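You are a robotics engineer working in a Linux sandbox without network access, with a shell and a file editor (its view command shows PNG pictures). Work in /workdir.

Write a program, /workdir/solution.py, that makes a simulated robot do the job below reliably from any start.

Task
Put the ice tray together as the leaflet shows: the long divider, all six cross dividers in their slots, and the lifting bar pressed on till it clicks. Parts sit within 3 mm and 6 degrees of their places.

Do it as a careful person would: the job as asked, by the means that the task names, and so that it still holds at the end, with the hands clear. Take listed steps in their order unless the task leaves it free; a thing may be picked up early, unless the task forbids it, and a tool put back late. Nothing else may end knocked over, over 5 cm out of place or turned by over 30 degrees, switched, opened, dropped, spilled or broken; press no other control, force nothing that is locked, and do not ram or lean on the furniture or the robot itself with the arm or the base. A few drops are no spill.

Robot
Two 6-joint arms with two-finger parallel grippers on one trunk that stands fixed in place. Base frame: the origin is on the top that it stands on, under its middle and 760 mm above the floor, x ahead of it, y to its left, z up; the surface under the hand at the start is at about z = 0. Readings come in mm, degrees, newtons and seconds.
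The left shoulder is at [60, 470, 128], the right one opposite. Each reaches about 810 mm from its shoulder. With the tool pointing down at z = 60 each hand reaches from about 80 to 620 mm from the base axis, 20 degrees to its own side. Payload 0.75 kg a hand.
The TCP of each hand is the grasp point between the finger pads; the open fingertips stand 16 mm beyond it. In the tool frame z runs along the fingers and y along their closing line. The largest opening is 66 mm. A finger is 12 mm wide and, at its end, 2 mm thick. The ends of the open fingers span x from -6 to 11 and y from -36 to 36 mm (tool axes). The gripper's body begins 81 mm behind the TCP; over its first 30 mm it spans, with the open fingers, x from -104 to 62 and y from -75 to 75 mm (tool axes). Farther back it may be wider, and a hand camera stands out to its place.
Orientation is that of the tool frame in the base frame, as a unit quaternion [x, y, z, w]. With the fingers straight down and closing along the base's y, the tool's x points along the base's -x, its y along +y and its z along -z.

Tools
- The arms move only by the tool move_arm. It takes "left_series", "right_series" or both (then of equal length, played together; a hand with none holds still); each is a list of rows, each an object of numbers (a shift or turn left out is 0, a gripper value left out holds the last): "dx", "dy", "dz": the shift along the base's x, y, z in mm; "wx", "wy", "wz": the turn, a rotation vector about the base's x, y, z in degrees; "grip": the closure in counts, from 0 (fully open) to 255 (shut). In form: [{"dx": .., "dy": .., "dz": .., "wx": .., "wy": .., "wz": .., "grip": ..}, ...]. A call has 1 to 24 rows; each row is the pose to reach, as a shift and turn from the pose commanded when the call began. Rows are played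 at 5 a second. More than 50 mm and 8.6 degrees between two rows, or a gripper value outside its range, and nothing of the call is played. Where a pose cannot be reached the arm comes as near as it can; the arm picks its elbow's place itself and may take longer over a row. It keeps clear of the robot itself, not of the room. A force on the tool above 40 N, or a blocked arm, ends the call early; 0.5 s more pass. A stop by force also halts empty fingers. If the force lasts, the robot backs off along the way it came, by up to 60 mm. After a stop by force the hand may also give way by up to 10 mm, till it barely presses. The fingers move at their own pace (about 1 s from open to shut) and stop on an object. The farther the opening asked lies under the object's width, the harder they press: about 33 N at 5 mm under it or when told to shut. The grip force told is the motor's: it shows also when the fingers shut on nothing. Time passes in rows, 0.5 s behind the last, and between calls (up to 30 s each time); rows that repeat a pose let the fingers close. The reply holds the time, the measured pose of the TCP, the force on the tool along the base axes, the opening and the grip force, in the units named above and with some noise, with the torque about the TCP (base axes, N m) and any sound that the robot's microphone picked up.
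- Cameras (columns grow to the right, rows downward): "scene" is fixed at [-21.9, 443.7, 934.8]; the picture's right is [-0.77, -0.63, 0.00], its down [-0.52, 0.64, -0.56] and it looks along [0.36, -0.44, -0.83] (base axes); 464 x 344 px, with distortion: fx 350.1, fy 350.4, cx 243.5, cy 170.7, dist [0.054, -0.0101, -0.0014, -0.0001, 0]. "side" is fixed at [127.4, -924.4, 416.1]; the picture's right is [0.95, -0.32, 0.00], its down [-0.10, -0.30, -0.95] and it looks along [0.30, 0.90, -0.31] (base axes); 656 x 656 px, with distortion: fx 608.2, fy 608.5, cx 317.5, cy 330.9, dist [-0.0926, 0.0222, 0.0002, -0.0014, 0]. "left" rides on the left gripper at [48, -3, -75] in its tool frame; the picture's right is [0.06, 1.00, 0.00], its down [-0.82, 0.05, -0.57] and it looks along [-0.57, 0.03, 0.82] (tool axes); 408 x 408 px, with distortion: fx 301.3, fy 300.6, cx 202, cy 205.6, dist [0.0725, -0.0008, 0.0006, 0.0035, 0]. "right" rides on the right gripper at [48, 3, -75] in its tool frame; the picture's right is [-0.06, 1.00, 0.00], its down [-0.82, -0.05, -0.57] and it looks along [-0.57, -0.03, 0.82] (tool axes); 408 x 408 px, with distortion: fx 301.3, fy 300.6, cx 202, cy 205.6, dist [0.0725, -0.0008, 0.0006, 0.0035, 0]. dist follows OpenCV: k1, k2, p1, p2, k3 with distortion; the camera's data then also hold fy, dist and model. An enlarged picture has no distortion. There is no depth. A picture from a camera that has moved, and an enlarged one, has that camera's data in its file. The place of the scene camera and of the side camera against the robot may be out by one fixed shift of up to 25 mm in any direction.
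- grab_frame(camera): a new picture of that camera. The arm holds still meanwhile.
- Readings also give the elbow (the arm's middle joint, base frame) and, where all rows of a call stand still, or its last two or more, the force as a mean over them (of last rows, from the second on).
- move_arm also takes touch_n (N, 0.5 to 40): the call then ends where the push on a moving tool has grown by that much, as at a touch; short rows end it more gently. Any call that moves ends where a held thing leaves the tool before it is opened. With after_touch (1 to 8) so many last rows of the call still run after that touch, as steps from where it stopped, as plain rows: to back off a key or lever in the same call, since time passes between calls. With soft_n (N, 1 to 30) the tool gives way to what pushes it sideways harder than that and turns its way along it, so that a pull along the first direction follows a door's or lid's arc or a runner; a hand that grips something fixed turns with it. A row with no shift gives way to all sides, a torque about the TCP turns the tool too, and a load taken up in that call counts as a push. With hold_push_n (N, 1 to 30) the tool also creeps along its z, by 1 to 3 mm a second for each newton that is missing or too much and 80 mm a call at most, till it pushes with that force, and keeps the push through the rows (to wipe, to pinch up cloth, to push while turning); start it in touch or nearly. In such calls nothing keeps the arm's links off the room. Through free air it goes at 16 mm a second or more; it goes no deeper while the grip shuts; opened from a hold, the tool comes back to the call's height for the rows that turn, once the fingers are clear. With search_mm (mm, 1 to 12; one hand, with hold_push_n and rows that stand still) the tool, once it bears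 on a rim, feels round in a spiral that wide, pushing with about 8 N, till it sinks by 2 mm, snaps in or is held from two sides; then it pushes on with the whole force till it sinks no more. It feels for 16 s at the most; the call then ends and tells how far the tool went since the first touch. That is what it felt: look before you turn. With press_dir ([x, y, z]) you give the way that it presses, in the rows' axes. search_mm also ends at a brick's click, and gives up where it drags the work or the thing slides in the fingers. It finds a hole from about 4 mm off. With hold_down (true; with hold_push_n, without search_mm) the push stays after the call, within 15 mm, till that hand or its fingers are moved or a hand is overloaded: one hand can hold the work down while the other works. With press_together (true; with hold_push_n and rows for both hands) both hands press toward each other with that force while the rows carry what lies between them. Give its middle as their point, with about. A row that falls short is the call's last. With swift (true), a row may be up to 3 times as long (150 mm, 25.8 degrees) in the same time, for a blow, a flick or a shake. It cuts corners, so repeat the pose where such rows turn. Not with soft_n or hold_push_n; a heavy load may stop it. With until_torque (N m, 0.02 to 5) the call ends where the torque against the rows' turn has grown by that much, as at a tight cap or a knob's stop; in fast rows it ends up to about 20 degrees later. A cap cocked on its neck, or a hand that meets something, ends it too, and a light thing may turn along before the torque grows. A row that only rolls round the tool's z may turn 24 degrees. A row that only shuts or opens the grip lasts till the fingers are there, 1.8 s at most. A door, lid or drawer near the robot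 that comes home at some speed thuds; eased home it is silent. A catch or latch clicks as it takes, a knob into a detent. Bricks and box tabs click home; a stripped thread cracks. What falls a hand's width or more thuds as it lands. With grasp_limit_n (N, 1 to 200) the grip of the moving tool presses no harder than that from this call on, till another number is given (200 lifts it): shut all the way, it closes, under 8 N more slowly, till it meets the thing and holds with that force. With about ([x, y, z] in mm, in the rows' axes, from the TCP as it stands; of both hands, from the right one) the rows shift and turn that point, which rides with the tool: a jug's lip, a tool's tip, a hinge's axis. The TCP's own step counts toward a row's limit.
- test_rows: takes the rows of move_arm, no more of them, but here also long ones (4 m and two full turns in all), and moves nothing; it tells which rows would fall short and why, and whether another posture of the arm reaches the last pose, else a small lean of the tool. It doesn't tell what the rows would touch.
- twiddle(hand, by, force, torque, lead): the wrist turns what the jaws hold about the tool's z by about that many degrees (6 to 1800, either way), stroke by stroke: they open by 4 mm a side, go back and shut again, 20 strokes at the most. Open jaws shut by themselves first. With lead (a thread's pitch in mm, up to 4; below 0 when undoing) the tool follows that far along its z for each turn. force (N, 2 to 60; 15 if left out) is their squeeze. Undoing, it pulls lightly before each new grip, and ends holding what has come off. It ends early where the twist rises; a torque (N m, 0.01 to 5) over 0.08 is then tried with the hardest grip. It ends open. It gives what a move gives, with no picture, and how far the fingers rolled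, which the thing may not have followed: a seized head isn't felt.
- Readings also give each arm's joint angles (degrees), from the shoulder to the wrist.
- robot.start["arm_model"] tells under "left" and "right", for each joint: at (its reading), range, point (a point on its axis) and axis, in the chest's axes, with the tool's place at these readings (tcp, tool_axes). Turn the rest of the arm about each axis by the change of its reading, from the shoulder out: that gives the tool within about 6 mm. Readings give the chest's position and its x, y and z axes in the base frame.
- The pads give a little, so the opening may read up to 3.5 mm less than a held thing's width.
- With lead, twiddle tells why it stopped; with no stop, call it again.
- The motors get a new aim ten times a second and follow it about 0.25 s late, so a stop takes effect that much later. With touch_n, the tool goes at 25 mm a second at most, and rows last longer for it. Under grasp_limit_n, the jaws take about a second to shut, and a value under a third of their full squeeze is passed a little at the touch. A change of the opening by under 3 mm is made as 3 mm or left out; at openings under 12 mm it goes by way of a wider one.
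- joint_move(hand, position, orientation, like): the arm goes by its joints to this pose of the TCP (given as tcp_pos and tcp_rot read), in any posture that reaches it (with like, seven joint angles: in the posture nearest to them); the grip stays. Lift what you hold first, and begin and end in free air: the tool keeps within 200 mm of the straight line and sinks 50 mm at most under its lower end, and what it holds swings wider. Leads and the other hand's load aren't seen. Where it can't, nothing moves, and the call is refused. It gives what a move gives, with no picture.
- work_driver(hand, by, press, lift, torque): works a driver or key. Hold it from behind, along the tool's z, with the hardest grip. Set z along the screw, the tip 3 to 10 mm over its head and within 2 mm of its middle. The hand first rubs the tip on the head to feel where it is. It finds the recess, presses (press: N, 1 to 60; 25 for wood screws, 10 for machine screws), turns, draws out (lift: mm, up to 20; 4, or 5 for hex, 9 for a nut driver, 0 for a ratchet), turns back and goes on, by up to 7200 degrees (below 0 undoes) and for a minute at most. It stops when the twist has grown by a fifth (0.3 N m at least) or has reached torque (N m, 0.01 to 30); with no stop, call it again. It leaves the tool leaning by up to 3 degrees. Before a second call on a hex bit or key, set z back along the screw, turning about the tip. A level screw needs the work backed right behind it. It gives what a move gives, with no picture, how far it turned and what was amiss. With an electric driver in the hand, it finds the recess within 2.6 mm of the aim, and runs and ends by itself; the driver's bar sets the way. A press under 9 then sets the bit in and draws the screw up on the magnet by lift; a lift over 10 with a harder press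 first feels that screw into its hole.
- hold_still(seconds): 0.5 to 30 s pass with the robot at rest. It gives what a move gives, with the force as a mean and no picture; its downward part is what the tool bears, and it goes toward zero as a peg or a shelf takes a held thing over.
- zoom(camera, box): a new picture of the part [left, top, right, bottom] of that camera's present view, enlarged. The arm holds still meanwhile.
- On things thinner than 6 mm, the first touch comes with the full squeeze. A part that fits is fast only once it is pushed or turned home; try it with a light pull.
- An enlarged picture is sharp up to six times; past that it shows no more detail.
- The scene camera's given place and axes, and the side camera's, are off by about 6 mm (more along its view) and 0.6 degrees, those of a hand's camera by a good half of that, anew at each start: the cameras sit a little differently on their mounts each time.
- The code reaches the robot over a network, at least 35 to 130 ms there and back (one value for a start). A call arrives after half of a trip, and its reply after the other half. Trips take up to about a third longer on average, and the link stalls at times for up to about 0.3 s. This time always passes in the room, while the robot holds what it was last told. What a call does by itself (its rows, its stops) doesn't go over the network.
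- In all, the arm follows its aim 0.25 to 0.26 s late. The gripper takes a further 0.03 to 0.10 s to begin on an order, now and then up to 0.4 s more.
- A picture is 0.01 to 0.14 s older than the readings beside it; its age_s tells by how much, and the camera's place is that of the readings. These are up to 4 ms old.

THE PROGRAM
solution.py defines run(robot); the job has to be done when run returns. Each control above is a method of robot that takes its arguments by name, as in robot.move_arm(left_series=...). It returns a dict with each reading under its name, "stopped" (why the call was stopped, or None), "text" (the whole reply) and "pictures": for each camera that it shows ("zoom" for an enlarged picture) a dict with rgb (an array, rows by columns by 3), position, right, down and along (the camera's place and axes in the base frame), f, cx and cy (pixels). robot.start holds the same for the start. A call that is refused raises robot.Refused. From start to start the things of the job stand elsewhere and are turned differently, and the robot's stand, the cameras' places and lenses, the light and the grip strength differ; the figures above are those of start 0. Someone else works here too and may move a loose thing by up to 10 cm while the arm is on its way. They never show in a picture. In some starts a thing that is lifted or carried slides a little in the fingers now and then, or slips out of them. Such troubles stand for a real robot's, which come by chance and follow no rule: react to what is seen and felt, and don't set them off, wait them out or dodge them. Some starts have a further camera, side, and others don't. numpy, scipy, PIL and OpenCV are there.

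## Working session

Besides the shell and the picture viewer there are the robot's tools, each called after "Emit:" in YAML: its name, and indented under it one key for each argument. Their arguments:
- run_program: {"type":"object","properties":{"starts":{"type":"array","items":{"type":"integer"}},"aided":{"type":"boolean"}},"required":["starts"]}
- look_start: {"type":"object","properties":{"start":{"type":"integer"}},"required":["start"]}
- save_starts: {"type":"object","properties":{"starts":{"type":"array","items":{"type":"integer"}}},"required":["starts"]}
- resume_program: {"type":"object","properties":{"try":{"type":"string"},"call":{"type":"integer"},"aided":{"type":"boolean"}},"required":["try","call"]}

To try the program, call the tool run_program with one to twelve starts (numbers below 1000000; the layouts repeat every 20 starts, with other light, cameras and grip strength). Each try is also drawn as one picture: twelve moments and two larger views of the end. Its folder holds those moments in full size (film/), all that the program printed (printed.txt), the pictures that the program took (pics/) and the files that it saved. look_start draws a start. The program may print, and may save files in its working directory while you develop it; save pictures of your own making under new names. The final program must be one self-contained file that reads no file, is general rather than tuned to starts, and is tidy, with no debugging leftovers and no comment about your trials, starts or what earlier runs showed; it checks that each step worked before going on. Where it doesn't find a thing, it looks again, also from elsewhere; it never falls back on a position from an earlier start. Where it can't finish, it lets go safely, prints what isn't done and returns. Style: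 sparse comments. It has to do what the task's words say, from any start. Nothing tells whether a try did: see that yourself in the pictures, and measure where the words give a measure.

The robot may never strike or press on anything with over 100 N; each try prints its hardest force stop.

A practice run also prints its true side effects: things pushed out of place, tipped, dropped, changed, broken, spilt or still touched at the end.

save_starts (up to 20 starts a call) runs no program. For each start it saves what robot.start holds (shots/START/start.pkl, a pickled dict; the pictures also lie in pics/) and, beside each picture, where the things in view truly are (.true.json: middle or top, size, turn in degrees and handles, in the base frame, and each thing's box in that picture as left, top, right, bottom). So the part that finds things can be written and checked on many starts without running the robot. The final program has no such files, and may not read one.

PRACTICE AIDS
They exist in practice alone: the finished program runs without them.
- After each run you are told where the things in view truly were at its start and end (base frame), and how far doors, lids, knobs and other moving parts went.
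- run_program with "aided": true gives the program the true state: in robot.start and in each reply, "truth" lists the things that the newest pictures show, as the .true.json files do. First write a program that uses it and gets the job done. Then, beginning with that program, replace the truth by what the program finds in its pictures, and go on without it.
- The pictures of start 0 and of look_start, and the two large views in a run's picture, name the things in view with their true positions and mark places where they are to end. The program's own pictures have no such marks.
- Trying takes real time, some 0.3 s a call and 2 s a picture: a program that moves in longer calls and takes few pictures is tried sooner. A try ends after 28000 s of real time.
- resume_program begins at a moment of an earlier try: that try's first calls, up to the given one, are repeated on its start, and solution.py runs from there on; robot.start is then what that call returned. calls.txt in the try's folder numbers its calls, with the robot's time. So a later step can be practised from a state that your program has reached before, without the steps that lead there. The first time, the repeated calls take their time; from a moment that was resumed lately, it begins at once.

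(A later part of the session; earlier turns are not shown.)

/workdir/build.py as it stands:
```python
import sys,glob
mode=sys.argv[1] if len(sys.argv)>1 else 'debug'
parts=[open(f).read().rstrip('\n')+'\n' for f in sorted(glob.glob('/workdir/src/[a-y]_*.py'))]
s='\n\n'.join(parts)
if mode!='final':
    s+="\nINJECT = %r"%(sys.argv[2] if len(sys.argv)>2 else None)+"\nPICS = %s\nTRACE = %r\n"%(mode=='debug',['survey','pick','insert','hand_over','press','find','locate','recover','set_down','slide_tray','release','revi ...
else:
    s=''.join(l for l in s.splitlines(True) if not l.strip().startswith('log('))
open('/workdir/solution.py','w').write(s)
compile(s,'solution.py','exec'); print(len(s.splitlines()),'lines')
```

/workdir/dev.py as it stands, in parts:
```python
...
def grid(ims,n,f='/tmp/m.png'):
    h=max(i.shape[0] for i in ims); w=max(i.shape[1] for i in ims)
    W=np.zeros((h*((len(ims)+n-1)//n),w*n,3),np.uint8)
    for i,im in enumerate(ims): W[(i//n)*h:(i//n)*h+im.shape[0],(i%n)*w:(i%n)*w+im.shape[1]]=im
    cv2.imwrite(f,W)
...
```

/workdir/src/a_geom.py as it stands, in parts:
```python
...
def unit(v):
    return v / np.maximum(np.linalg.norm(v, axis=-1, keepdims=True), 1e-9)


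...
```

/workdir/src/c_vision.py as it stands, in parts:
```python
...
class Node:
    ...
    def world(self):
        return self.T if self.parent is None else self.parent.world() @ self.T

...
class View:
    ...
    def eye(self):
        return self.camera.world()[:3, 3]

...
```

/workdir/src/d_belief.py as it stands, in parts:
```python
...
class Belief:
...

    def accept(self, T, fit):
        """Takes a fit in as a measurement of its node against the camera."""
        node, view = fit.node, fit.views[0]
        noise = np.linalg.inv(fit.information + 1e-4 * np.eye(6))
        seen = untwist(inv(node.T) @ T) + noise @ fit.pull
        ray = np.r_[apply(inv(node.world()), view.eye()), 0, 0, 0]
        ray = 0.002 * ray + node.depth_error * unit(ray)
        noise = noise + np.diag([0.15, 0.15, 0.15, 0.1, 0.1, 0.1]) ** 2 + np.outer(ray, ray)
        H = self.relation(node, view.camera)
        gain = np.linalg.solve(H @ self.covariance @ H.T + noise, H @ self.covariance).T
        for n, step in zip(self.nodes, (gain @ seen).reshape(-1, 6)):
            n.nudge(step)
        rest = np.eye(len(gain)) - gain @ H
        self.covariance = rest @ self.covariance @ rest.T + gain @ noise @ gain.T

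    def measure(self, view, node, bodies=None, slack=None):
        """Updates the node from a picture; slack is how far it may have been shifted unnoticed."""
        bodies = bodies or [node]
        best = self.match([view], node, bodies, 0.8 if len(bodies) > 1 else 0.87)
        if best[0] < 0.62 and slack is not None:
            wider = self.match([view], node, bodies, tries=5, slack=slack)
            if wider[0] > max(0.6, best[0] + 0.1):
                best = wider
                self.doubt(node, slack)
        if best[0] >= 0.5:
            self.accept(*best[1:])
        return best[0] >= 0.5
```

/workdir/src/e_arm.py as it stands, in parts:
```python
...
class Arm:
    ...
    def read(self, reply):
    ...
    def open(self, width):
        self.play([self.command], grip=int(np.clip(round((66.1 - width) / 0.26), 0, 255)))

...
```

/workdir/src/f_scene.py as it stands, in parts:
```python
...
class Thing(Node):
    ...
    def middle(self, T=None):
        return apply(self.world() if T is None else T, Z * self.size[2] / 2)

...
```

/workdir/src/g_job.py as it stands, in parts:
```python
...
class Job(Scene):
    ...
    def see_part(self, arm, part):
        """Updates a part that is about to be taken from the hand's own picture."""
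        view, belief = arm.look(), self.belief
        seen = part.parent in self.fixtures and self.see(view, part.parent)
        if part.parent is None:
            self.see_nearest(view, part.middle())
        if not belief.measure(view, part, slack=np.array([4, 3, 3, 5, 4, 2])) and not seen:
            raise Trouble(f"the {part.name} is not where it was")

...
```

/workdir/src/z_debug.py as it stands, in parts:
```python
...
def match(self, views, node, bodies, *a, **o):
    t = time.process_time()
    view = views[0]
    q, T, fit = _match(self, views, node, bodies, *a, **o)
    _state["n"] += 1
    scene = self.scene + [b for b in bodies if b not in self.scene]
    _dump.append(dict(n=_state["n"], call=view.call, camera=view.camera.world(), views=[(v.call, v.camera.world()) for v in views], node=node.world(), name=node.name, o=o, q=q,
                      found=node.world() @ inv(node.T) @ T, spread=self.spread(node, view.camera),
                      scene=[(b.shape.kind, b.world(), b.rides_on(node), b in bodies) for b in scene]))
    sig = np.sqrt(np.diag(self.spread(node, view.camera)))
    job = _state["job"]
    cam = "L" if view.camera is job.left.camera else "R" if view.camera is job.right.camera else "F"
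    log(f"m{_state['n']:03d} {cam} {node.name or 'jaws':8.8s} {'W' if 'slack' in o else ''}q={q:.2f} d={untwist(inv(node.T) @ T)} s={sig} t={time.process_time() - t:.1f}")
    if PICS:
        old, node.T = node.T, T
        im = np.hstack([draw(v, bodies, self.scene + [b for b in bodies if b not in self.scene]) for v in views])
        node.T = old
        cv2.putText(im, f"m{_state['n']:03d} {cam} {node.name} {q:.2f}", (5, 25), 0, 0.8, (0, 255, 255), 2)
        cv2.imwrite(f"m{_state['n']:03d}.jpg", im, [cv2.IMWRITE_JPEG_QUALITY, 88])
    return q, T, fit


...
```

Emit:
run_program:
  starts: [55,63,64,65]

```text
start 55: the program crashed; ended at 708 s after 399 calls; force stops 0; side effects: none; picture: runs/027_start55/film.png
truly, at the start (base frame, mm): ice tray middle [333.0, -2.0, 18.0], turned -25.0 degrees; long divider middle [335.0, -315.0, 31.0], turned -91.0 degrees; cross divider middle [306.0, 339.0, 34.0], turned 3.0 degrees; cross divider middle [309.0, 302.0, 34.0], turned 3.0 degrees; cross divider middle [311.0, 264.0, 34.0], turned 3.0 degrees; cross divider middle [313.0, 226.0, 34.0], turned 3.0 degrees; cross divider middle [315.0, 188.0, 34.0], turned 3.0 degrees; cross divider middle [317.0, 150.0, 34.0], turned 3.0 degrees; lifting bar middle [275.0, -314.0, 34.0], turned -91.0 degrees; divider rack middle [312.0, 245.0, 11.0], turned -87.0 degrees; drying board middle [305.0, -314.0, 11.0], turned -91.0 degrees; coffee mill crank middle [650.0, -14.0, 237.0], turned to 0.0 degrees (shut 0.0, open 360.0); nutcracker lever middle [667.0, 412.0, 200.0], turned to 100.0 degrees (shut 0.0, open 100.0)
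truly, at the end (base frame, mm): ice tray middle [239.0, 22.0, 18.0], turned -13.0 degrees; long divider middle [204.0, -226.0, 2.0], turned 91.0 degrees; cross divider middle [306.0, 339.0, 34.0], turned 3.0 degrees; cross divider middle [309.0, 302.0, 34.0], turned 3.0 degrees; cross divider middle [311.0, 264.0, 34.0], turned 3.0 degrees; cross divider middle [313.0, 226.0, 34.0], turned 3.0 degrees; cross divider middle [315.0, 188.0, 34.0], turned 3.0 degrees; cross divider middle [317.0, 150.0, 34.0], turned 3.0 degrees; lifting bar middle [274.0, -314.0, 34.0], turned -91.0 degrees; divider rack middle [312.0, 245.0, 11.0], turned -87.0 degrees; drying board middle [304.0, -314.0, 11.0], turned -91.0 degrees
truly, parts that move: coffee mill crank turns from 0 (shut) to 360 (open) degrees: 0 at the start, 0 to 0 on the way, 0 at the end; nutcracker lever turns from 0 (shut) to 100 (open) degrees: 100 at the start, 100 to 100 on the way, 100 at the end
Trying again: the right arm was stopped (injected drop).
Trying again: the left hand did not get the grip it meant.
Trying again: the left hand did not get the grip it meant.
Trying again: the right arm was stopped (stopped in row 4 (right hand): the held thing left the tool; the commanded pose is now the measured one).
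Trying again: the left hand did not get the grip it meant.
Trying again: the left hand did not get the grip it meant.
Trying again: the right hand did not get the grip it meant.
Trying again: the left hand did not get the grip it meant.
Trying again: the left hand did not get the grip it meant.
Could not assemble the tray: the left hand did not get the grip it meant.
Not done: long divider, cross divider 1, cross divider 2, cross divider 3, cross divider 4, cross divider 5, cross divider 6, lifting bar.
Traceback (most recent call last):
  File "solution.py", line 1911, in run
    pickle.dump(_dump, open("dump.pkl", "wb"))
    ~~~~~~~~~~~^^^^^^^^^^^^^^^^^^^^^^^^^^^^^^^
_pickle.PicklingError: Can't pickle <class '<run_path>.Thing'>: import of module '<run_path>' failed

start 63: the program crashed; ended at 1354 s after 818 calls; force stops 0; side effects: none; picture: runs/027_start63/film.png
truly, at the start (base frame, mm): ice tray middle [341.0, -41.0, 18.0], turned 3.0 degrees; long divider middle [333.0, -313.0, 31.0], turned -88.0 degrees; cross divider middle [306.0, 335.0, 34.0], turned 2.0 degrees; cross divider middle [307.0, 297.0, 34.0], turned 2.0 degrees; cross divider middle [309.0, 259.0, 34.0], turned 2.0 degrees; cross divider middle [310.0, 222.0, 34.0], turned 2.0 degrees; cross divider middle [311.0, 184.0, 34.0], turned 2.0 degrees; cross divider middle [312.0, 146.0, 34.0], turned 2.0 degrees; lifting bar middle [231.0, -361.0, 12.0], turned 92.0 degrees; divider rack middle [309.0, 240.0, 11.0], turned -88.0 degrees; drying board middle [303.0, -314.0, 11.0], turned -88.0 degrees; coffee mill crank middle [650.0, -14.0, 237.0], turned to 0.0 degrees (shut 0.0, open 360.0); ice tray leaflet middle [646.0, -271.0, 133.0], turned -85.0 degrees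; nutcracker lever middle [667.0, 412.0, 200.0], turned to 100.0 degrees (shut 0.0, open 100.0); nutcracker middle [527.0, 412.0, 29.0], turned -90.0 degrees
truly, at the end (base frame, mm): ice tray middle [340.0, -38.0, 18.0], turned 4.0 degrees; long divider middle [340.0, -39.0, 25.0], turned -176.0 degrees; cross divider middle [425.0, -32.0, 28.0], turned 94.0 degrees; cross divider middle [391.0, -35.0, 28.0], turned 94.0 degrees; cross divider middle [357.0, -37.0, 28.0], turned -86.0 degrees; cross divider middle [323.0, -40.0, 28.0], turned -86.0 degrees; cross divider middle [289.0, -42.0, 28.0], turned 94.0 degrees; cross divider middle [255.0, -45.0, 28.0], turned -86.0 degrees; lifting bar middle [340.0, -40.0, 50.0], turned -176.0 degrees; drying board middle [303.0, -314.0, 11.0], turned -88.0 degrees; divider rack middle [310.0, 238.0, 11.0], turned -88.0 degrees; folded white t-shirt middle [271.0, -370.0, -174.0], turned -89.0 degrees
truly, parts that move: coffee mill crank turns from 0 (shut) to 360 (open) degrees: 0 at the start, 0 to 0 on the way, 0 at the end; nutcracker lever turns from 0 (shut) to 100 (open) degrees: 100 at the start, 100 to 100 on the way, 100 at the end
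Trying again: the right arm was stopped (injected drop).
Trying again: the left arm was stopped (stopped in row 1 (right hand): the held thing left the tool; the commanded pose is now the measured one).
Trying again: the long divider is not where it was.
Trying again: the right hand did not get the grip it meant.
Trying again: the left arm was stopped (injected drop).
Trying again: the left arm was stopped (injected drop).
Trying again: the left arm was stopped (injected drop).
The ice tray is assembled.
Traceback (most recent call last):
  File "solution.py", line 1911, in run
    pickle.dump(_dump, open("dump.pkl", "wb"))
    ~~~~~~~~~~~^^^^^^^^^^^^^^^^^^^^^^^^^^^^^^^
_pickle.PicklingError: Can't pickle <class '<run_path>.Thing'>: import of module '<run_path>' failed

start 64: the program crashed; ended at 1189 s after 693 calls; force stops 0; side effects: none; picture: runs/027_start64/film.png
truly, at the start (base frame, mm): ice tray middle [331.0, -7.0, 18.0], turned -59.0 degrees; long divider middle [330.0, -294.0, 31.0], turned -89.0 degrees; cross divider middle [308.0, 355.0, 34.0], turned 0.0 degrees; cross divider middle [308.0, 317.0, 34.0], turned 0.0 degrees; cross divider middle [308.0, 279.0, 34.0], turned 0.0 degrees; cross divider middle [308.0, 241.0, 34.0], turned 0.0 degrees; cross divider middle [308.0, 203.0, 34.0], turned 0.0 degrees; cross divider middle [308.0, 165.0, 34.0], turned 0.0 degrees; lifting bar middle [270.0, -295.0, 34.0], turned -89.0 degrees; divider rack middle [308.0, 260.0, 11.0], turned -90.0 degrees; drying board middle [300.0, -294.0, 11.0], turned -89.0 degrees; coffee mill crank middle [650.0, -14.0, 237.0], turned to 0.0 degrees (shut 0.0, open 360.0); nutcracker lever middle [667.0, 412.0, 200.0], turned to 100.0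 degrees (shut 0.0, open 100.0); crisper box middle [475.0, 556.0, 86.0], turned -90.0 degrees; ice tray leaflet middle [634.0, -233.0, 133.0], turned -97.0 degrees; nutcracker middle [527.0, 412.0, 29.0], turned -90.0 degrees
truly, at the end (base frame, mm): ice tray middle [338.0, -10.0, 18.0], turned -57.0 degrees; long divider middle [338.0, -9.0, 25.0], turned -57.0 degrees; cross divider middle [292.0, 62.0, 28.0], turned 33.0 degrees; cross divider middle [310.0, 34.0, 28.0], turned -147.0 degrees; cross divider middle [329.0, 5.0, 28.0], turned -147.0 degrees; cross divider middle [347.0, -24.0, 28.0], turned -147.0 degrees; cross divider middle [365.0, -52.0, 28.0], turned -147.0 degrees; cross divider middle [384.0, -81.0, 28.0], turned 33.0 degrees; lifting bar middle [338.0, -9.0, 50.0], turned -57.0 degrees; drying board middle [300.0, -294.0, 11.0], turned -89.0 degrees; divider rack middle [308.0, 262.0, 11.0], turned -90.0 degrees; nutcracker lever middle [667.0, 412.0, 200.0], turned to 100.0 degrees (shut 0.0, open 100.0); nutcracker middle [527.0, 412.0, 29.0], turned -90.0 degrees; coffee mill crank middle [650.0, -14.0, 237.0], turned to 0.0 degrees (shut 0.0, open 360.0); ice tray leaflet middle [634.0, -233.0, 133.0], turned -97.0 degrees; crisper box middle [475.0, 556.0, 86.0], turned -90.0 degrees
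truly, parts that move: coffee mill crank turns from 0 (shut) to 360 (open) degrees: 0 at the start, 0 to 0 on the way, 0 at the end; nutcracker lever turns from 0 (shut) to 100 (open) degrees: 100 at the start, 100 to 100 on the way, 100 at the end
Trying again: the right arm was stopped (injected drop).
Trying again: the left arm was stopped (injected drop).
Trying again: the cross divider 2 caught on its way in.
Trying again: the left arm was stopped (injected drop).
Trying again: the left arm was stopped (stopped in row 15 (left hand): the held thing left the tool; the commanded pose is now the measured one).
Trying again: the right arm was stopped (injected drop).
The ice tray is assembled.
Traceback (most recent call last):
  File "solution.py", line 1911, in run
    pickle.dump(_dump, open("dump.pkl", "wb"))
    ~~~~~~~~~~~^^^^^^^^^^^^^^^^^^^^^^^^^^^^^^^
_pickle.PicklingError: Can't pickle <class '<run_path>.Thing'>: import of module '<run_path>' failed

start 65: the program crashed; ended at 1065 s after 660 calls; force stops 0; side effects: none; picture: runs/027_start65/film.png
truly, at the start (base frame, mm): ice tray middle [339.0, -9.0, 18.0], turned -135.0 degrees; long divider middle [338.0, -310.0, 31.0], turned -90.0 degrees; cross divider middle [308.0, 355.0, 34.0], turned 0.0 degrees; cross divider middle [308.0, 317.0, 34.0], turned 0.0 degrees; cross divider middle [308.0, 279.0, 34.0], turned 0.0 degrees; cross divider middle [308.0, 241.0, 34.0], turned 0.0 degrees; cross divider middle [308.0, 203.0, 34.0], turned 0.0 degrees; cross divider middle [308.0, 165.0, 34.0], turned 0.0 degrees; lifting bar middle [278.0, -310.0, 34.0], turned -90.0 degrees; divider rack middle [308.0, 260.0, 11.0], turned -90.0 degrees; coffee mill crank middle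 [650.0, -14.0, 237.0], turned to 0.0 degrees (shut 0.0, open 360.0); nutcracker middle [527.0, 412.0, 29.0], turned -90.0 degrees; drying board middle [308.0, -310.0, 11.0], turned -90.0 degrees; nutcracker lever middle [667.0, 412.0, 200.0], turned to 100.0 degrees (shut 0.0, open 100.0); crisper box middle [475.0, 556.0, 86.0], turned -90.0 degrees; ice tray leaflet middle [631.0, -353.0, 133.0], turned -87.0 degrees
truly, at the end (base frame, mm): ice tray middle [331.0, -6.0, 18.0], turned -133.0 degrees; long divider middle [331.0, -6.0, 25.0], turned 47.0 degrees; cross divider middle [389.0, 56.0, 28.0], turned 137.0 degrees; cross divider middle [366.0, 31.0, 28.0], turned -43.0 degrees; cross divider middle [343.0, 7.0, 28.0], turned -43.0 degrees; cross divider middle [319.0, -18.0, 28.0], turned -43.0 degrees; cross divider middle [296.0, -43.0, 28.0], turned -43.0 degrees; cross divider middle [273.0, -67.0, 28.0], turned -43.0 degrees; lifting bar middle [331.0, -6.0, 50.0], turned 47.0 degrees; divider rack middle [308.0, 258.0, 11.0], turned -90.0 degrees; drying board middle [309.0, -310.0, 11.0], turned -90.0 degrees; ice tray leaflet middle [631.0, -353.0, 133.0], turned -87.0 degrees; coffee mill crank middle [650.0, -14.0, 237.0], turned to 0.0 degrees (shut 0.0, open 360.0); nutcracker middle [527.0, 412.0, 29.0], turned -90.0 degrees; nutcracker lever middle [667.0, 412.0, 200.0], turned to 100.0 degrees (shut 0.0, open 100.0); crisper box middle [475.0, 556.0, 86.0], turned -90.0 degrees
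truly, parts that move: coffee mill crank turns from 0 (shut) to 360 (open) degrees: 0 at the start, 0 to 0 on the way, 0 at the end; nutcracker lever turns from 0 (shut) to 100 (open) degrees: 100 at the start, 100 to 100 on the way, 100 at the end
Trying again: the right arm was stopped (injected drop).
Trying again: the left arm was stopped (injected drop).
Trying again: the left arm was stopped (injected drop).
Trying again: the right arm was stopped (injected drop).
The ice tray is assembled.
Traceback (most recent call last):
  File "solution.py", line 1911, in run
    pickle.dump(_dump, open("dump.pkl", "wb"))
    ~~~~~~~~~~~^^^^^^^^^^^^^^^^^^^^^^^^^^^^^^^
_pickle.PicklingError: Can't pickle <class '<run_path>.Thing'>: import of module '<run_path>' failed
```

```bash
cd /workdir && sed -i 's/name=node.name, o=o, q=q/name=node.name, o={k: v for k, v in o.items() if k != "scene"}, q=q/' src/z_debug.py && grep -v '^\[.*\] m[0-9]' runs/027_start55/log.txt | cut -c1-170 | sed -n 5,75p | grep -v "> withdraw\|> recover\|> find"; echo; grep -v '^\[.*\] m[0-9]' runs/027_start63/log.txt | cut -c1-170 | sed -n 20,62p | grep -v "> withdraw\|> recover\|> find"
```

```text
[ 13  15.2] > locate lifting bar
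[ 21  32.7] inspect [0.7, 0.5, 0.58, 0.42, 0.37, 0.37, 0.72, 0.72, 0.37] (array([ 280.8, -315. ,   14.9]), array([-0.2, -0.1, 10. ]))
[ 23  43.7] > slide_tray 
[ 38  63.2] gap 2.5 3 33.0
[ 39  65.8] behind [-0.4 -0.1  0. ] [ 2.7  5.1 -1.2]
[ 45  72.5] > pick long divider
[ 45  72.5] grasp (-9.7, 'right', 0, False, array([-3.2,  0. , 33. ])) (-9.4, 'right', 0, False, array([ 3.2,  0. , 33. ]))
[ 55  86.7] at grasp [ 0.1  0.6 -0.7  0.6 -0.3  0.2]
[ 57  89.0] gap 1.7 3.0 33.3
[ 60  91.7] in hand [-1.1  0.  -0.6 -0.1  0.5  0.1]
[ 60  91.7] > insert long divider
[ 60  91.7] INJECT drop at [ 286.4 -144.8  130.5]
[ 61  96.6] STOPPED move_arm injected drop
[ 61  96.6] TROUBLE the right arm was stopped (injected drop)
[ 69 108.7] > locate long divider
[ 78 127.2] inspect [0.1, 0.09, 0.91, 0.58, 0.91, 0.58, 0.75, 0.73, 0.58] (array([ 284.5, -147.6,   14.4]), array([-8.2, -5.7, -0.1]))
[ 78 127.2] > pick long divider
[ 78 127.2] grasp (-4.4, 'right', 1, False, array([ 37.2, -14.5,  17. ])) (-4.4, 'right', 1, False, array([-30.8, -14.5,  17. ])) (-4.2, 'right', 1, False, array([-37.2, 
[ 90 159.8] at grasp [-0.2  0.1 -0.1 -0.   0.2 -0.2]
[ 92 161.7] gap 32.9 34 33.0
[ 95 164.4] in hand [-0.2 -0.1  0.   0.3  0.1 -0.3]
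[ 95 164.4] > hand_over long divider
[ 97 169.7] in hand [-0.1  0.2  0.1  0.2  0.2 -0.6]
[111 189.9] at grasp [-0.2 -0.7 -0.4  0.1 -0.   0.1]
[113 191.8] gap 0.0 3.0 25.6
[113 191.8] TROUBLE the left hand did not get the grip it meant
[118 200.3] > hand_over long divider
[120 201.9] in hand [-0.1  0.2  0.1  0.   0.2 -0.6]
[130 215.1] at grasp [-0.7  1.1  0.5 -0.3  0.1  0. ]
[132 217.0] gap 0.0 3.0 25.7
[132 217.0] TROUBLE the left hand did not get the grip it meant
[137 225.6] > set_down long divider
[144 242.8] > locate long divider
[152 259.8] inspect [0.11, 0.6, 0.96, 0.6, 0.96] (array([ 180. , -202.8,    2.2]), array([-10. ,  -0.5,   0. ]))
[152 259.8] > pick long divider
[152 259.8] grasp (-3.9, 'right', 1, False, array([ 37.2, -14.5,  17. ])) (-3.9, 'right', 2, False, array([ 71.2, -14.5,  17. ])) (-3.6, 'right', 1, False, array([ 30.8, 
[162 287.4] at grasp [ 0.1  0.2 -1.3  0.1 -0.1  0.4]
[164 289.8] gap 32.9 34 32.6
[165 291.1] STOPPED move_arm stopped in row 4 (right hand): the held thing left the tool; the commanded pose is now the measured one
[165 291.1] TROUBLE the right arm was stopped (stopped in row 4 (right hand): the held thing left the tool; the commanded pose is now the measured one)
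[174 304.6] > locate long divider
[182 321.3] inspect [0.05, 0.61, 0.96, 0.61, 0.96] (array([ 185. , -204.5,    3. ]), array([-10. ,  -0.4,  -0.1]))
[182 321.3] > pick long divider
[182 321.3] grasp (-3.9, 'right', 2, False, array([ 71.2, -14.5,  17. ])) (-3.6, 'right', 1, False, array([ 30.8, -14.5,  17. ])) (-3.2, 'right', 2, False, array([ 64.8, 
[192 347.2] at grasp [-0.2 -0.3 -1.   0.1 -0.1  0.3]
[194 349.3] gap 32.9 34 32.6
[197 352.0] in hand [-0.1  0.5 -0.1  0.1 -0.2 -0.6]
[197 352.0] > hand_over long divider
[199 356.5] in hand [-0.   0.9 -0.1  0.  -0.2 -0.8]
[213 373.1] at grasp [-0.3  0.4 -0.1 -0.3 -0.1 -0.2]
[215 375.1] gap 0.0 3.0 25.8
[215 375.1] TROUBLE the left hand did not get the grip it meant
[220 383.4] > hand_over long divider
[222 384.8] in hand [-0.1  0.7  0.   0.  -0.1 -0.7]
[233 398.7] at grasp [-1.4  0.2 -0.  -0.2 -0.1  0. ]
[235 400.6] gap 0.0 3.0 25.8
[235 400.6] TROUBLE the left hand did not get the grip it meant

[ 72 109.0] > locate long divider
[ 80 122.6] inspect [0.28, 0.24, 0.25] (array([ 336.2, -311. ,   24.4]), array([1.1, 0.1, 9.9]))
[ 85 138.2] inspect [0.26, 0.92, 0.57, 0.9, 0.57, 0.57, 0.73, 0.75, 0.57] (array([ 358.3, -310. ,   10.8]), array([ 9.8,  0.5, -1.8]))
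[ 85 138.2] > pick long divider
[ 85 138.2] grasp (-4.1, 'right', 1, False, array([37.2, 14.5, 17. ])) (-4.1, 'right', 1, False, array([-30.8,  14.5,  17. ])) (-4.0, 'right', 1, False, array([-37.2,  14
[ 98 173.4] at grasp [ 0.3 -1.1 -0.9 -0.2  0.4 -0.1]
[100 175.4] gap 32.6 34 33.1
[103 178.2] in hand [ 0.7 -1.4 -0.1 -0.9 -0.1  0.6]
[103 178.2] > hand_over long divider
[105 183.1] in hand [ 0.7 -1.5 -0.1 -0.9 -0.2  0.6]
[118 201.1] at grasp [-0.4 -1.4  0.8  0.1 -0.3  0.3]
[119 202.4] STOPPED move_arm stopped in row 1 (right hand): the held thing left the tool; the commanded pose is now the measured one
[119 202.4] TROUBLE the left arm was stopped (stopped in row 1 (right hand): the held thing left the tool; the commanded pose is now the measured one)
[125 212.1] > hand_over long divider
[127 214.4] in hand [ 0.7 -1.6 -0.1 -0.9 -0.2  0.6]
[130 221.0] TROUBLE the long divider is not where it was
[141 243.7] > locate long divider
[148 262.0] inspect [-0.06, -0.22, 0.17] (array([260.8, -31.6,  28.8]), array([ 0.5,  0.1, 10. ]))
[152 277.3] inspect [0.46, 0.54, 0.49, 0.65, 0.45, 0.48, 0.55, 0.91, 0.57] (array([283.9, -13.2,  22.1]), array([ 1.6, -9.9,  0.3]))
[152 277.3] > pick long divider
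[152 277.3] grasp (-4.2, 'right', 1, False, array([-30.8,  14.5,  17. ])) (-3.9, 'right', 1, False, array([-37.2,  14.5,  17. ])) (-3.3, 'left', 1, False, array([-37.2,  
[168 314.1] at grasp [ 0.4 -0.5 -1.5  0.   0.3 -0.2]
[170 316.5] gap 0.0 34 23.5
[170 316.5] TROUBLE the right hand did not get the grip it meant
[178 330.4] > locate long divider
[186 345.8] inspect [-0.02, 0.27, 0.22] (array([259.5, -28.9,  16.7]), array([ 0.1,  0.1, 10. ]))
[190 357.1] inspect [0.01, 0.7, 0.44, 0.7, 0.46, 0.53, 0.52, 0.92, 0.58] (array([281.5,   7.6,  23.8]), array([ 2. , -9.8, -0.3]))
[190 357.1] > pick long divider
[190 357.1] grasp (-3.4, 'right', 1, False, array([30.8, 14.5, 17. ])) (-3.3, 'left', 1, False, array([37.2, 14.5, 17. ])) (-3.2, 'left', 1, False, array([30.8, 14.5, 17.
[208 393.1] at grasp [-0.5 -0.7  0.1  0.6  0.3  0. ]
[210 395.3] gap 32.6 34 32.5
[214 404.2] in hand [ 1.1  2.7 -0.1  0.3 -0.1 -0. ]
```

```bash
cd /workdir && awk '/\[ 95 /{f=1} f' runs/027_start55/log.txt | head -24 | cut -c1-140; python3 - <<'E'
exec(open('dev.py').read())
F=sorted(glob.glob('runs/027_start55/pics/*_zoom.png'),key=lambda f:int(f.split('/')[-1].split('_')[0]))
calls=[l.split() for l in open('runs/027_start55/calls.txt')]
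z=[int(c[0]) for c in calls if c[-1]=='zoom']
sel=[i for i,c in enumerate(z) if 95<=c<=121]
print([(z[i],F[i][-12:]) for i in sel])
grid([cv2.resize(cv2.imread(F[i]),(500,500)) for i in sel][:6],3)
E
```

```text
[ 95 164.4] m057 R long div q=0.88 d=[-0.1  1.1  0.   0.3  0.1 -0.3] s=[2.2 2.3 0.4 3.4 0.4 1.9] t=0.2
[ 95 164.4] in hand [-0.2 -0.1  0.   0.3  0.1 -0.3]
[ 95 164.4] > hand_over long divider
[ 97 169.7] m058 R long div q=0.91 d=[ 0.1  0.2  0.1 -0.2  0.1 -0.2] s=[1.6 1.6 0.2 0.4 0.2 1.6] t=0.2
[ 97 169.7] in hand [-0.1  0.2  0.1  0.2  0.2 -0.6]
[102 178.3] m059 L long div q=0.80 d=[-6.9  3.   3.4  0.   1.3  0.7] s=[5.2 4.2 4.1 0.7 0.8 0.7] t=0.4
[105 181.7] m060 L long div q=0.61 d=[-3.6  1.3  8.6  1.   2.6  0.2] s=[0.9 0.8 1.4 0.2 0.6 0.2] t=0.5
[105 181.7] m061 L long div Wq=0.64 d=[-13.1   1.1  19.5   1.4   3.    0.2] s=[0.9 0.8 1.4 0.2 0.6 0.2] t=1.1
[108 185.2] m062 L long div q=0.53 d=[-3.1  0.5  4.9  0.6  1.   0.3] s=[0.8 0.6 0.9 0.1 0.4 0.1] t=0.5
[108 185.2] m063 L long div Wq=0.59 d=[-8.1  0.2 17.7  0.9  5.7  0.4] s=[0.8 0.6 0.9 0.1 0.4 0.1] t=0.8
[111 189.9] at grasp [-0.2 -0.7 -0.4  0.1 -0.   0.1]
[113 191.8] gap 0.0 3.0 25.6
[113 191.8] TROUBLE the left hand did not get the grip it meant
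[113 191.8] > withdraw
[117 200.3] > recover long divider 
[118 200.3] m064 L tray     q=0.89 d=[ 3.5 -2.7  6.5 -0.7 -0.9 -0.2] s=[3.6 3.5 4.6 0.5 0.5 0.5] t=0.5
[118 200.3] > hand_over long divider
[120 201.9] m065 R long div q=0.90 d=[ 0.  -0.1  0.  -0.2 -0.  -0.1] s=[1.6 1.6 0.2 0.3 0.1 1.6] t=0.3
[120 201.9] in hand [-0.1  0.2  0.1  0.   0.2 -0.6]
[123 206.6] m066 L long div q=0.83 d=[ 6.6 -2.3  4.1 -0.1 -0.  -0.1] s=[3.1 3.1 2.3 0.4 0.5 0.5] t=0.5
[125 209.1] m067 L long div q=0.72 d=[-2.4  1.3  4.8  1.1  1.6  0.4] s=[0.8 0.8 1.2 0.2 0.4 0.1] t=0.5
[127 210.7] m068 L long div q=0.71 d=[-2.8 -0.6  3.1  0.5  1.3  0.1] s=[0.6 0.4 0.9 0.1 0.3 0.1] t=0.7
[130 215.1] at grasp [-0.7  1.1  0.5 -0.3  0.1  0. ]
[132 217.0] gap 0.0 3.0 25.7
[(95, '117_zoom.png'), (97, '120_zoom.png'), (102, '125_zoom.png'), (105, '129_zoom.png'), (108, '132_zoom.png'), (118, '143_zoom.png'), (120, '146_zoom.png')]
```

View /tmp/m.png

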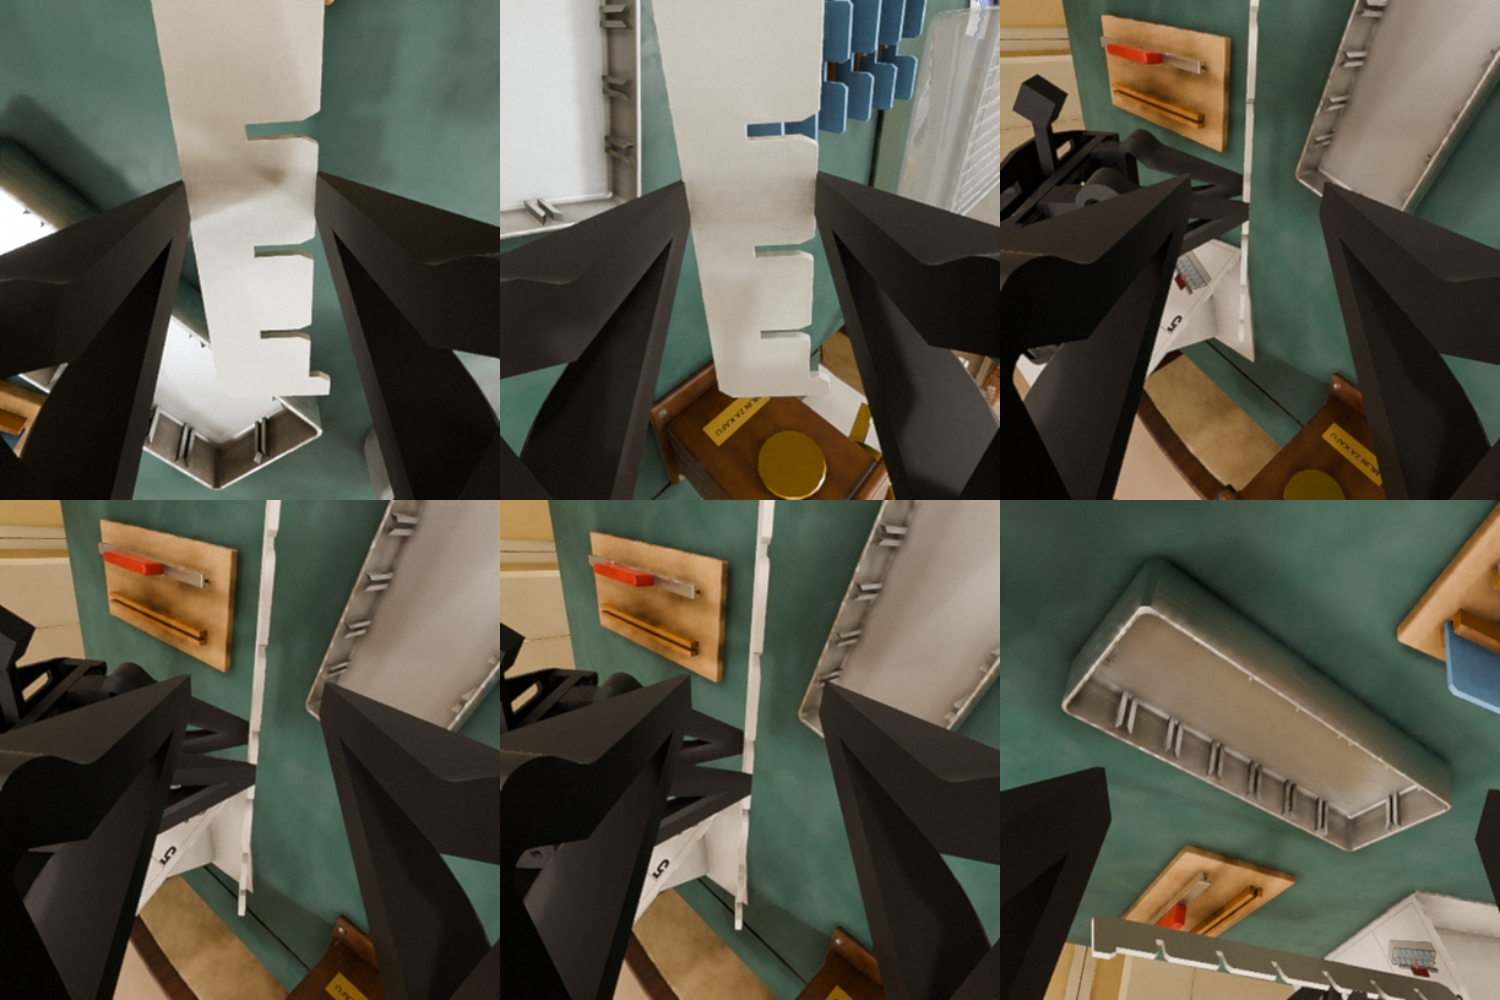

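```bash
cd /workdir && python3 - <<'E'
p='src/d_belief.py'; s=open(p).read()
s=s.replace("    def accept(self, T, fit):","    def accept(self, T, fit, vague=0.0):")
s=s.replace("noise = noise + np.diag([0.15, 0.15, 0.15, 0.1, 0.1, 0.1]) ** 2 + np.outer(ray, ray)","noise = noise + np.diag(np.array([0.15, 0.15, 0.15, 0.1, 0.1, 0.1]) + vague) ** 2 + np.outer(ray, ray)")
s=s.replace("    def measure(self, view, node, bodies=None, slack=None):","    def measure(self, view, node, bodies=None, slack=None, vague=0.0):")
s=s.replace("            self.accept(*best[1:])","            self.accept(*best[1:], vague)")
open(p,'w').write(s)
p='src/g_job.py'; s=open(p).read()
s=s.replace('''        if not belief.measure(view, part, slack=np.array([4, 3, 3, 5, 4, 2])) and not seen:
''','''        # seen edge-on, a loose divider tells little of its distance
        edge_on = abs(unit(view.eye() - part.middle()) @ part.world()[:3, 1]) < 0.15 and part is not self.bar
        vague = np.array([5, 0, 15, 0, 5, 0]) * (edge_on and part.parent not in self.fixtures)
        if not belief.measure(view, part, slack=np.array([4, 3, 3, 5, 4, 2]), vague=vague) and not seen:
''')
open(p,'w').write(s)
E
python3 build.py nopics drop
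```

```text
1914 lines
```

Emit:
run_program:
  starts: [55,66,67,68]

```text
start 55: the program ran to its end; ended at 970 s after 620 calls; force stops 0; side effects: none; picture: runs/028_start55/film.png
truly, at the start (base frame, mm): ice tray middle [333.0, -2.0, 18.0], turned -25.0 degrees; long divider middle [335.0, -315.0, 31.0], turned -91.0 degrees; cross divider middle [306.0, 339.0, 34.0], turned 3.0 degrees; cross divider middle [309.0, 302.0, 34.0], turned 3.0 degrees; cross divider middle [311.0, 264.0, 34.0], turned 3.0 degrees; cross divider middle [313.0, 226.0, 34.0], turned 3.0 degrees; cross divider middle [315.0, 188.0, 34.0], turned 3.0 degrees; cross divider middle [317.0, 150.0, 34.0], turned 3.0 degrees; lifting bar middle [275.0, -314.0, 34.0], turned -91.0 degrees; divider rack middle [312.0, 245.0, 11.0], turned -87.0 degrees; drying board middle [305.0, -314.0, 11.0], turned -91.0 degrees; coffee mill crank middle [650.0, -14.0, 237.0], turned to 0.0 degrees (shut 0.0, open 360.0); nutcracker lever middle [667.0, 412.0, 200.0], turned to 100.0 degrees (shut 0.0, open 100.0)
truly, at the end (base frame, mm): ice tray middle [343.0, -1.0, 18.0], turned -25.0 degrees; long divider middle [343.0, -1.0, 25.0], turned 155.0 degrees; cross divider middle [266.0, 35.0, 28.0], turned 65.0 degrees; cross divider middle [297.0, 21.0, 28.0], turned 65.0 degrees; cross divider middle [328.0, 6.0, 28.0], turned 65.0 degrees; cross divider middle [359.0, -8.0, 28.0], turned -115.0 degrees; cross divider middle [389.0, -22.0, 28.0], turned -115.0 degrees; cross divider middle [420.0, -37.0, 28.0], turned -115.0 degrees; lifting bar middle [343.0, -1.0, 50.0], turned -25.0 degrees; divider rack middle [312.0, 245.0, 11.0], turned -87.0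 degrees; drying board middle [302.0, -314.0, 11.0], turned -91.0 degrees; ice tray leaflet middle [621.0, -333.0, 133.0], turned -79.0 degrees; coffee mill crank middle [650.0, -14.0, 237.0], turned to 0.0 degrees (shut 0.0, open 360.0); nutcracker middle [527.0, 412.0, 29.0], turned -90.0 degrees; crisper box middle [475.0, 556.0, 86.0], turned -90.0 degrees; nutcracker lever middle [667.0, 412.0, 200.0], turned to 100.0 degrees (shut 0.0, open 100.0)
truly, parts that move: coffee mill crank turns from 0 (shut) to 360 (open) degrees: 0 at the start, 0 to 0 on the way, 0 at the end; nutcracker lever turns from 0 (shut) to 100 (open) degrees: 100 at the start, 100 to 100 on the way, 100 at the end
Trying again: the right arm was stopped (injected drop).
Trying again: the left arm was stopped (injected drop).
Trying again: the left arm was stopped (injected drop).
Trying again: the right arm was stopped (injected drop).
The ice tray is assembled.

start 66: the program ran to its end; ended at 1460 s after 794 calls; force stops 2, the hardest at 53 N; side effects: none; picture: runs/028_start66/film.png
truly, at the start (base frame, mm): ice tray middle [342.0, 77.0, 18.0], turned 161.0 degrees; long divider middle [338.0, -260.0, 31.0], turned -90.0 degrees; cross divider middle [308.0, 405.0, 34.0], turned 0.0 degrees; cross divider middle [308.0, 367.0, 34.0], turned 0.0 degrees; cross divider middle [308.0, 329.0, 34.0], turned 0.0 degrees; cross divider middle [308.0, 291.0, 34.0], turned 0.0 degrees; cross divider middle [308.0, 253.0, 34.0], turned 0.0 degrees; cross divider middle [308.0, 215.0, 34.0], turned 0.0 degrees; lifting bar middle [278.0, -260.0, 34.0], turned -90.0 degrees; divider rack middle [308.0, 310.0, 11.0], turned -90.0 degrees; drying board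 middle [308.0, -260.0, 11.0], turned -90.0 degrees; coffee mill crank middle [650.0, 36.0, 237.0], turned to 0.0 degrees (shut 0.0, open 360.0); crisper box middle [475.0, 606.0, 86.0], turned -90.0 degrees; nutcracker middle [527.0, 462.0, 29.0], turned -90.0 degrees; nutcracker lever middle [667.0, 462.0, 200.0], turned to 100.0 degrees (shut 0.0, open 100.0); ice tray leaflet middle [656.0, -203.0, 133.0], turned -87.0 degrees
truly, at the end (base frame, mm): ice tray middle [357.0, 71.0, 18.0], turned 167.0 degrees; long divider middle [357.0, 72.0, 25.0], turned 167.0 degrees; cross divider middle [274.0, 91.0, 28.0], turned 77.0 degrees; cross divider middle [307.0, 83.0, 28.0], turned 77.0 degrees; cross divider middle [340.0, 75.0, 28.0], turned -103.0 degrees; cross divider middle [374.0, 67.0, 28.0], turned -103.0 degrees; cross divider middle [407.0, 60.0, 28.0], turned -103.0 degrees; cross divider middle [440.0, 53.0, 28.0], turned -103.0 degrees; lifting bar middle [357.0, 72.0, 50.0], turned 167.0 degrees; divider rack middle [330.0, 281.0, 11.0], turned -88.0 degrees; drying board middle [326.0, -260.0, 11.0], turned -90.0 degrees; crisper box middle [475.0, 606.0, 86.0], turned -90.0 degrees; nutcracker middle [527.0, 462.0, 29.0], turned -90.0 degrees
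truly, parts that move: coffee mill crank turns from 0 (shut) to 360 (open) degrees: 0 at the start, 0 to 0 on the way, 0 at the end; nutcracker lever turns from 0 (shut) to 100 (open) degrees: 100 at the start, 100 to 100 on the way, 100 at the end
Trying again: the right arm was stopped (injected drop).
Trying again: the left arm was stopped (injected drop).
Trying again: the left hand met something.
Trying again: the left arm was stopped (stopped in row 1 (left hand): the force on the tool passed its limit at 53 N (the readings are from after the stop); the commanded pose is now the measured one).
Trying again: the left hand met something.
Trying again: the left arm was stopped (stopped in row 1 (left hand): the force on the tool passed its limit at 48 N (the readings are from after the stop); the commanded pose is now the measured one).
Trying again: the left hand did not get the grip it meant.
Trying again: the left arm was stopped (injected drop).
Trying again: the right arm was stopped (injected drop).
The ice tray is assembled.

start 67: the program ran to its end; ended at 564 s after 369 calls; force stops 0; side effects: none; picture: runs/028_start67/film.png
truly, at the start (base frame, mm): ice tray middle [341.0, -30.0, 18.0], turned -37.0 degrees; long divider middle [330.0, -294.0, 31.0], turned -90.0 degrees; cross divider middle [283.0, 320.0, 34.0], turned 4.0 degrees; cross divider middle [286.0, 282.0, 34.0], turned 4.0 degrees; cross divider middle [289.0, 244.0, 34.0], turned 4.0 degrees; cross divider middle [292.0, 206.0, 34.0], turned 4.0 degrees; cross divider middle [295.0, 169.0, 34.0], turned 4.0 degrees; cross divider middle [298.0, 131.0, 34.0], turned 4.0 degrees; lifting bar middle [270.0, -294.0, 34.0], turned -90.0 degrees; divider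 rack middle [290.0, 225.0, 11.0], turned -86.0 degrees; drying board middle [300.0, -294.0, 11.0], turned -90.0 degrees; coffee mill crank middle [650.0, -14.0, 237.0], turned to 0.0 degrees (shut 0.0, open 360.0); nutcracker middle [527.0, 412.0, 29.0], turned -90.0 degrees; nutcracker lever middle [667.0, 412.0, 200.0], turned to 100.0 degrees (shut 0.0, open 100.0); crisper box middle [475.0, 556.0, 86.0], turned -90.0 degrees; ice tray leaflet middle [634.0, -319.0, 133.0], turned -82.0 degrees
truly, at the end (base frame, mm): ice tray middle [243.0, 40.0, 18.0], turned -4.0 degrees; long divider middle [243.0, 40.0, 25.0], turned 176.0 degrees; cross divider middle [289.0, 368.0, 34.0], turned 2.0 degrees; cross divider middle [291.0, 331.0, 34.0], turned 1.0 degrees; cross divider middle [227.0, 41.0, 28.0], turned 87.0 degrees; cross divider middle [261.0, 39.0, 28.0], turned -94.0 degrees; cross divider middle [295.0, 37.0, 28.0], turned -93.0 degrees; cross divider middle [328.0, 35.0, 28.0], turned 86.0 degrees; lifting bar middle [261.0, -295.0, 34.0], turned -89.0 degrees; divider rack middle [293.0, 273.0, 11.0], turned -89.0 degrees; drying board middle [298.0, -294.0, 11.0], turned -89.0 degrees
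truly, parts that move: coffee mill crank turns from 0 (shut) to 360 (open) degrees: 0 at the start, 0 to 0 on the way, 0 at the end; nutcracker lever turns from 0 (shut) to 100 (open) degrees: 100 at the start, 100 to 100 on the way, 100 at the end
Trying again: the right arm was stopped (injected drop).
Trying again: the left arm was stopped (injected drop).
Trying again: the left arm was stopped (injected drop).
Trying again: there is no room to move the tray.
Trying again: there is no room to move the tray.
Trying again: there is no room to move the tray.
Trying again: there is no room to move the tray.
Trying again: there is no room to move the tray.
Trying again: there is no room to move the tray.
Trying again: there is no room to move the tray.
Trying again: there is no room to move the tray.
Could not assemble the tray: there is no room to move the tray.
Not done: cross divider 3, cross divider 2, cross divider 1, lifting bar.

start 68: the program ran to its end; ended at 1526 s after 929 calls; force stops 0; side effects: none; picture: runs/028_start68/film.png
truly, at the start (base frame, mm): ice tray middle [338.0, -49.0, 18.0], turned 149.0 degrees; long divider middle [330.0, -324.0, 31.0], turned -93.0 degrees; cross divider middle [302.0, 345.0, 34.0], turned 2.0 degrees; cross divider middle [303.0, 307.0, 34.0], turned 2.0 degrees; cross divider middle [305.0, 269.0, 34.0], turned 2.0 degrees; cross divider middle [307.0, 231.0, 34.0], turned 2.0 degrees; cross divider middle [308.0, 193.0, 34.0], turned 2.0 degrees; cross divider middle [310.0, 155.0, 34.0], turned 2.0 degrees; lifting bar middle [270.0, -320.0, 34.0], turned -93.0 degrees; divider rack middle [306.0, 250.0, 11.0], turned -88.0 degrees; coffee mill crank middle [650.0, -14.0, 237.0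], turned to 0.0 degrees (shut 0.0, open 360.0); drying board middle [300.0, -322.0, 11.0], turned -93.0 degrees; ice tray leaflet middle [639.0, -283.0, 133.0], turned -96.0 degrees; nutcracker middle [527.0, 412.0, 29.0], turned -90.0 degrees; nutcracker lever middle [667.0, 412.0, 200.0], turned to 100.0 degrees (shut 0.0, open 100.0); crisper box middle [475.0, 556.0, 86.0], turned -90.0 degrees
truly, at the end (base frame, mm): ice tray middle [353.0, -48.0, 18.0], turned 150.0 degrees; long divider middle [353.0, -48.0, 25.0], turned -30.0 degrees; cross divider middle [427.0, -90.0, 28.0], turned 60.0 degrees; cross divider middle [397.0, -73.0, 28.0], turned -120.0 degrees; cross divider middle [368.0, -57.0, 28.0], turned -120.0 degrees; cross divider middle [338.0, -40.0, 28.0], turned -120.0 degrees; cross divider middle [309.0, -23.0, 28.0], turned -120.0 degrees; cross divider middle [279.0, -6.0, 28.0], turned -120.0 degrees; lifting bar middle [353.0, -48.0, 50.0], turned -30.0 degrees; divider rack middle [306.0, 250.0, 11.0], turned -87.0 degrees; drying board middle [299.0, -322.0, 11.0], turned -93.0 degrees; ice tray leaflet middle [639.0, -283.0, 133.0], turned -96.0 degrees; coffee mill crank middle [650.0, -14.0, 237.0], turned to 0.0 degrees (shut 0.0, open 360.0); nutcracker middle [527.0, 412.0, 29.0], turned -90.0 degrees
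truly, parts that move: coffee mill crank turns from 0 (shut) to 360 (open) degrees: 0 at the start, 0 to 0 on the way, 0 at the end; nutcracker lever turns from 0 (shut) to 100 (open) degrees: 100 at the start, 100 to 100 on the way, 100 at the end
Trying again: the right arm was stopped (injected drop).
Trying again: the left arm was stopped (injected drop).
Trying again: the cross divider 6 did not go home.
Trying again: the left arm was stopped (injected drop).
Trying again: the left hand met something.
Trying again: the right arm was stopped (injected drop).
Trying again: the right arm was stopped (stopped in row 4 (right hand): the held thing left the tool; the commanded pose is now the measured one).
Trying again: the right hand met something.
The ice tray is assembled.
```

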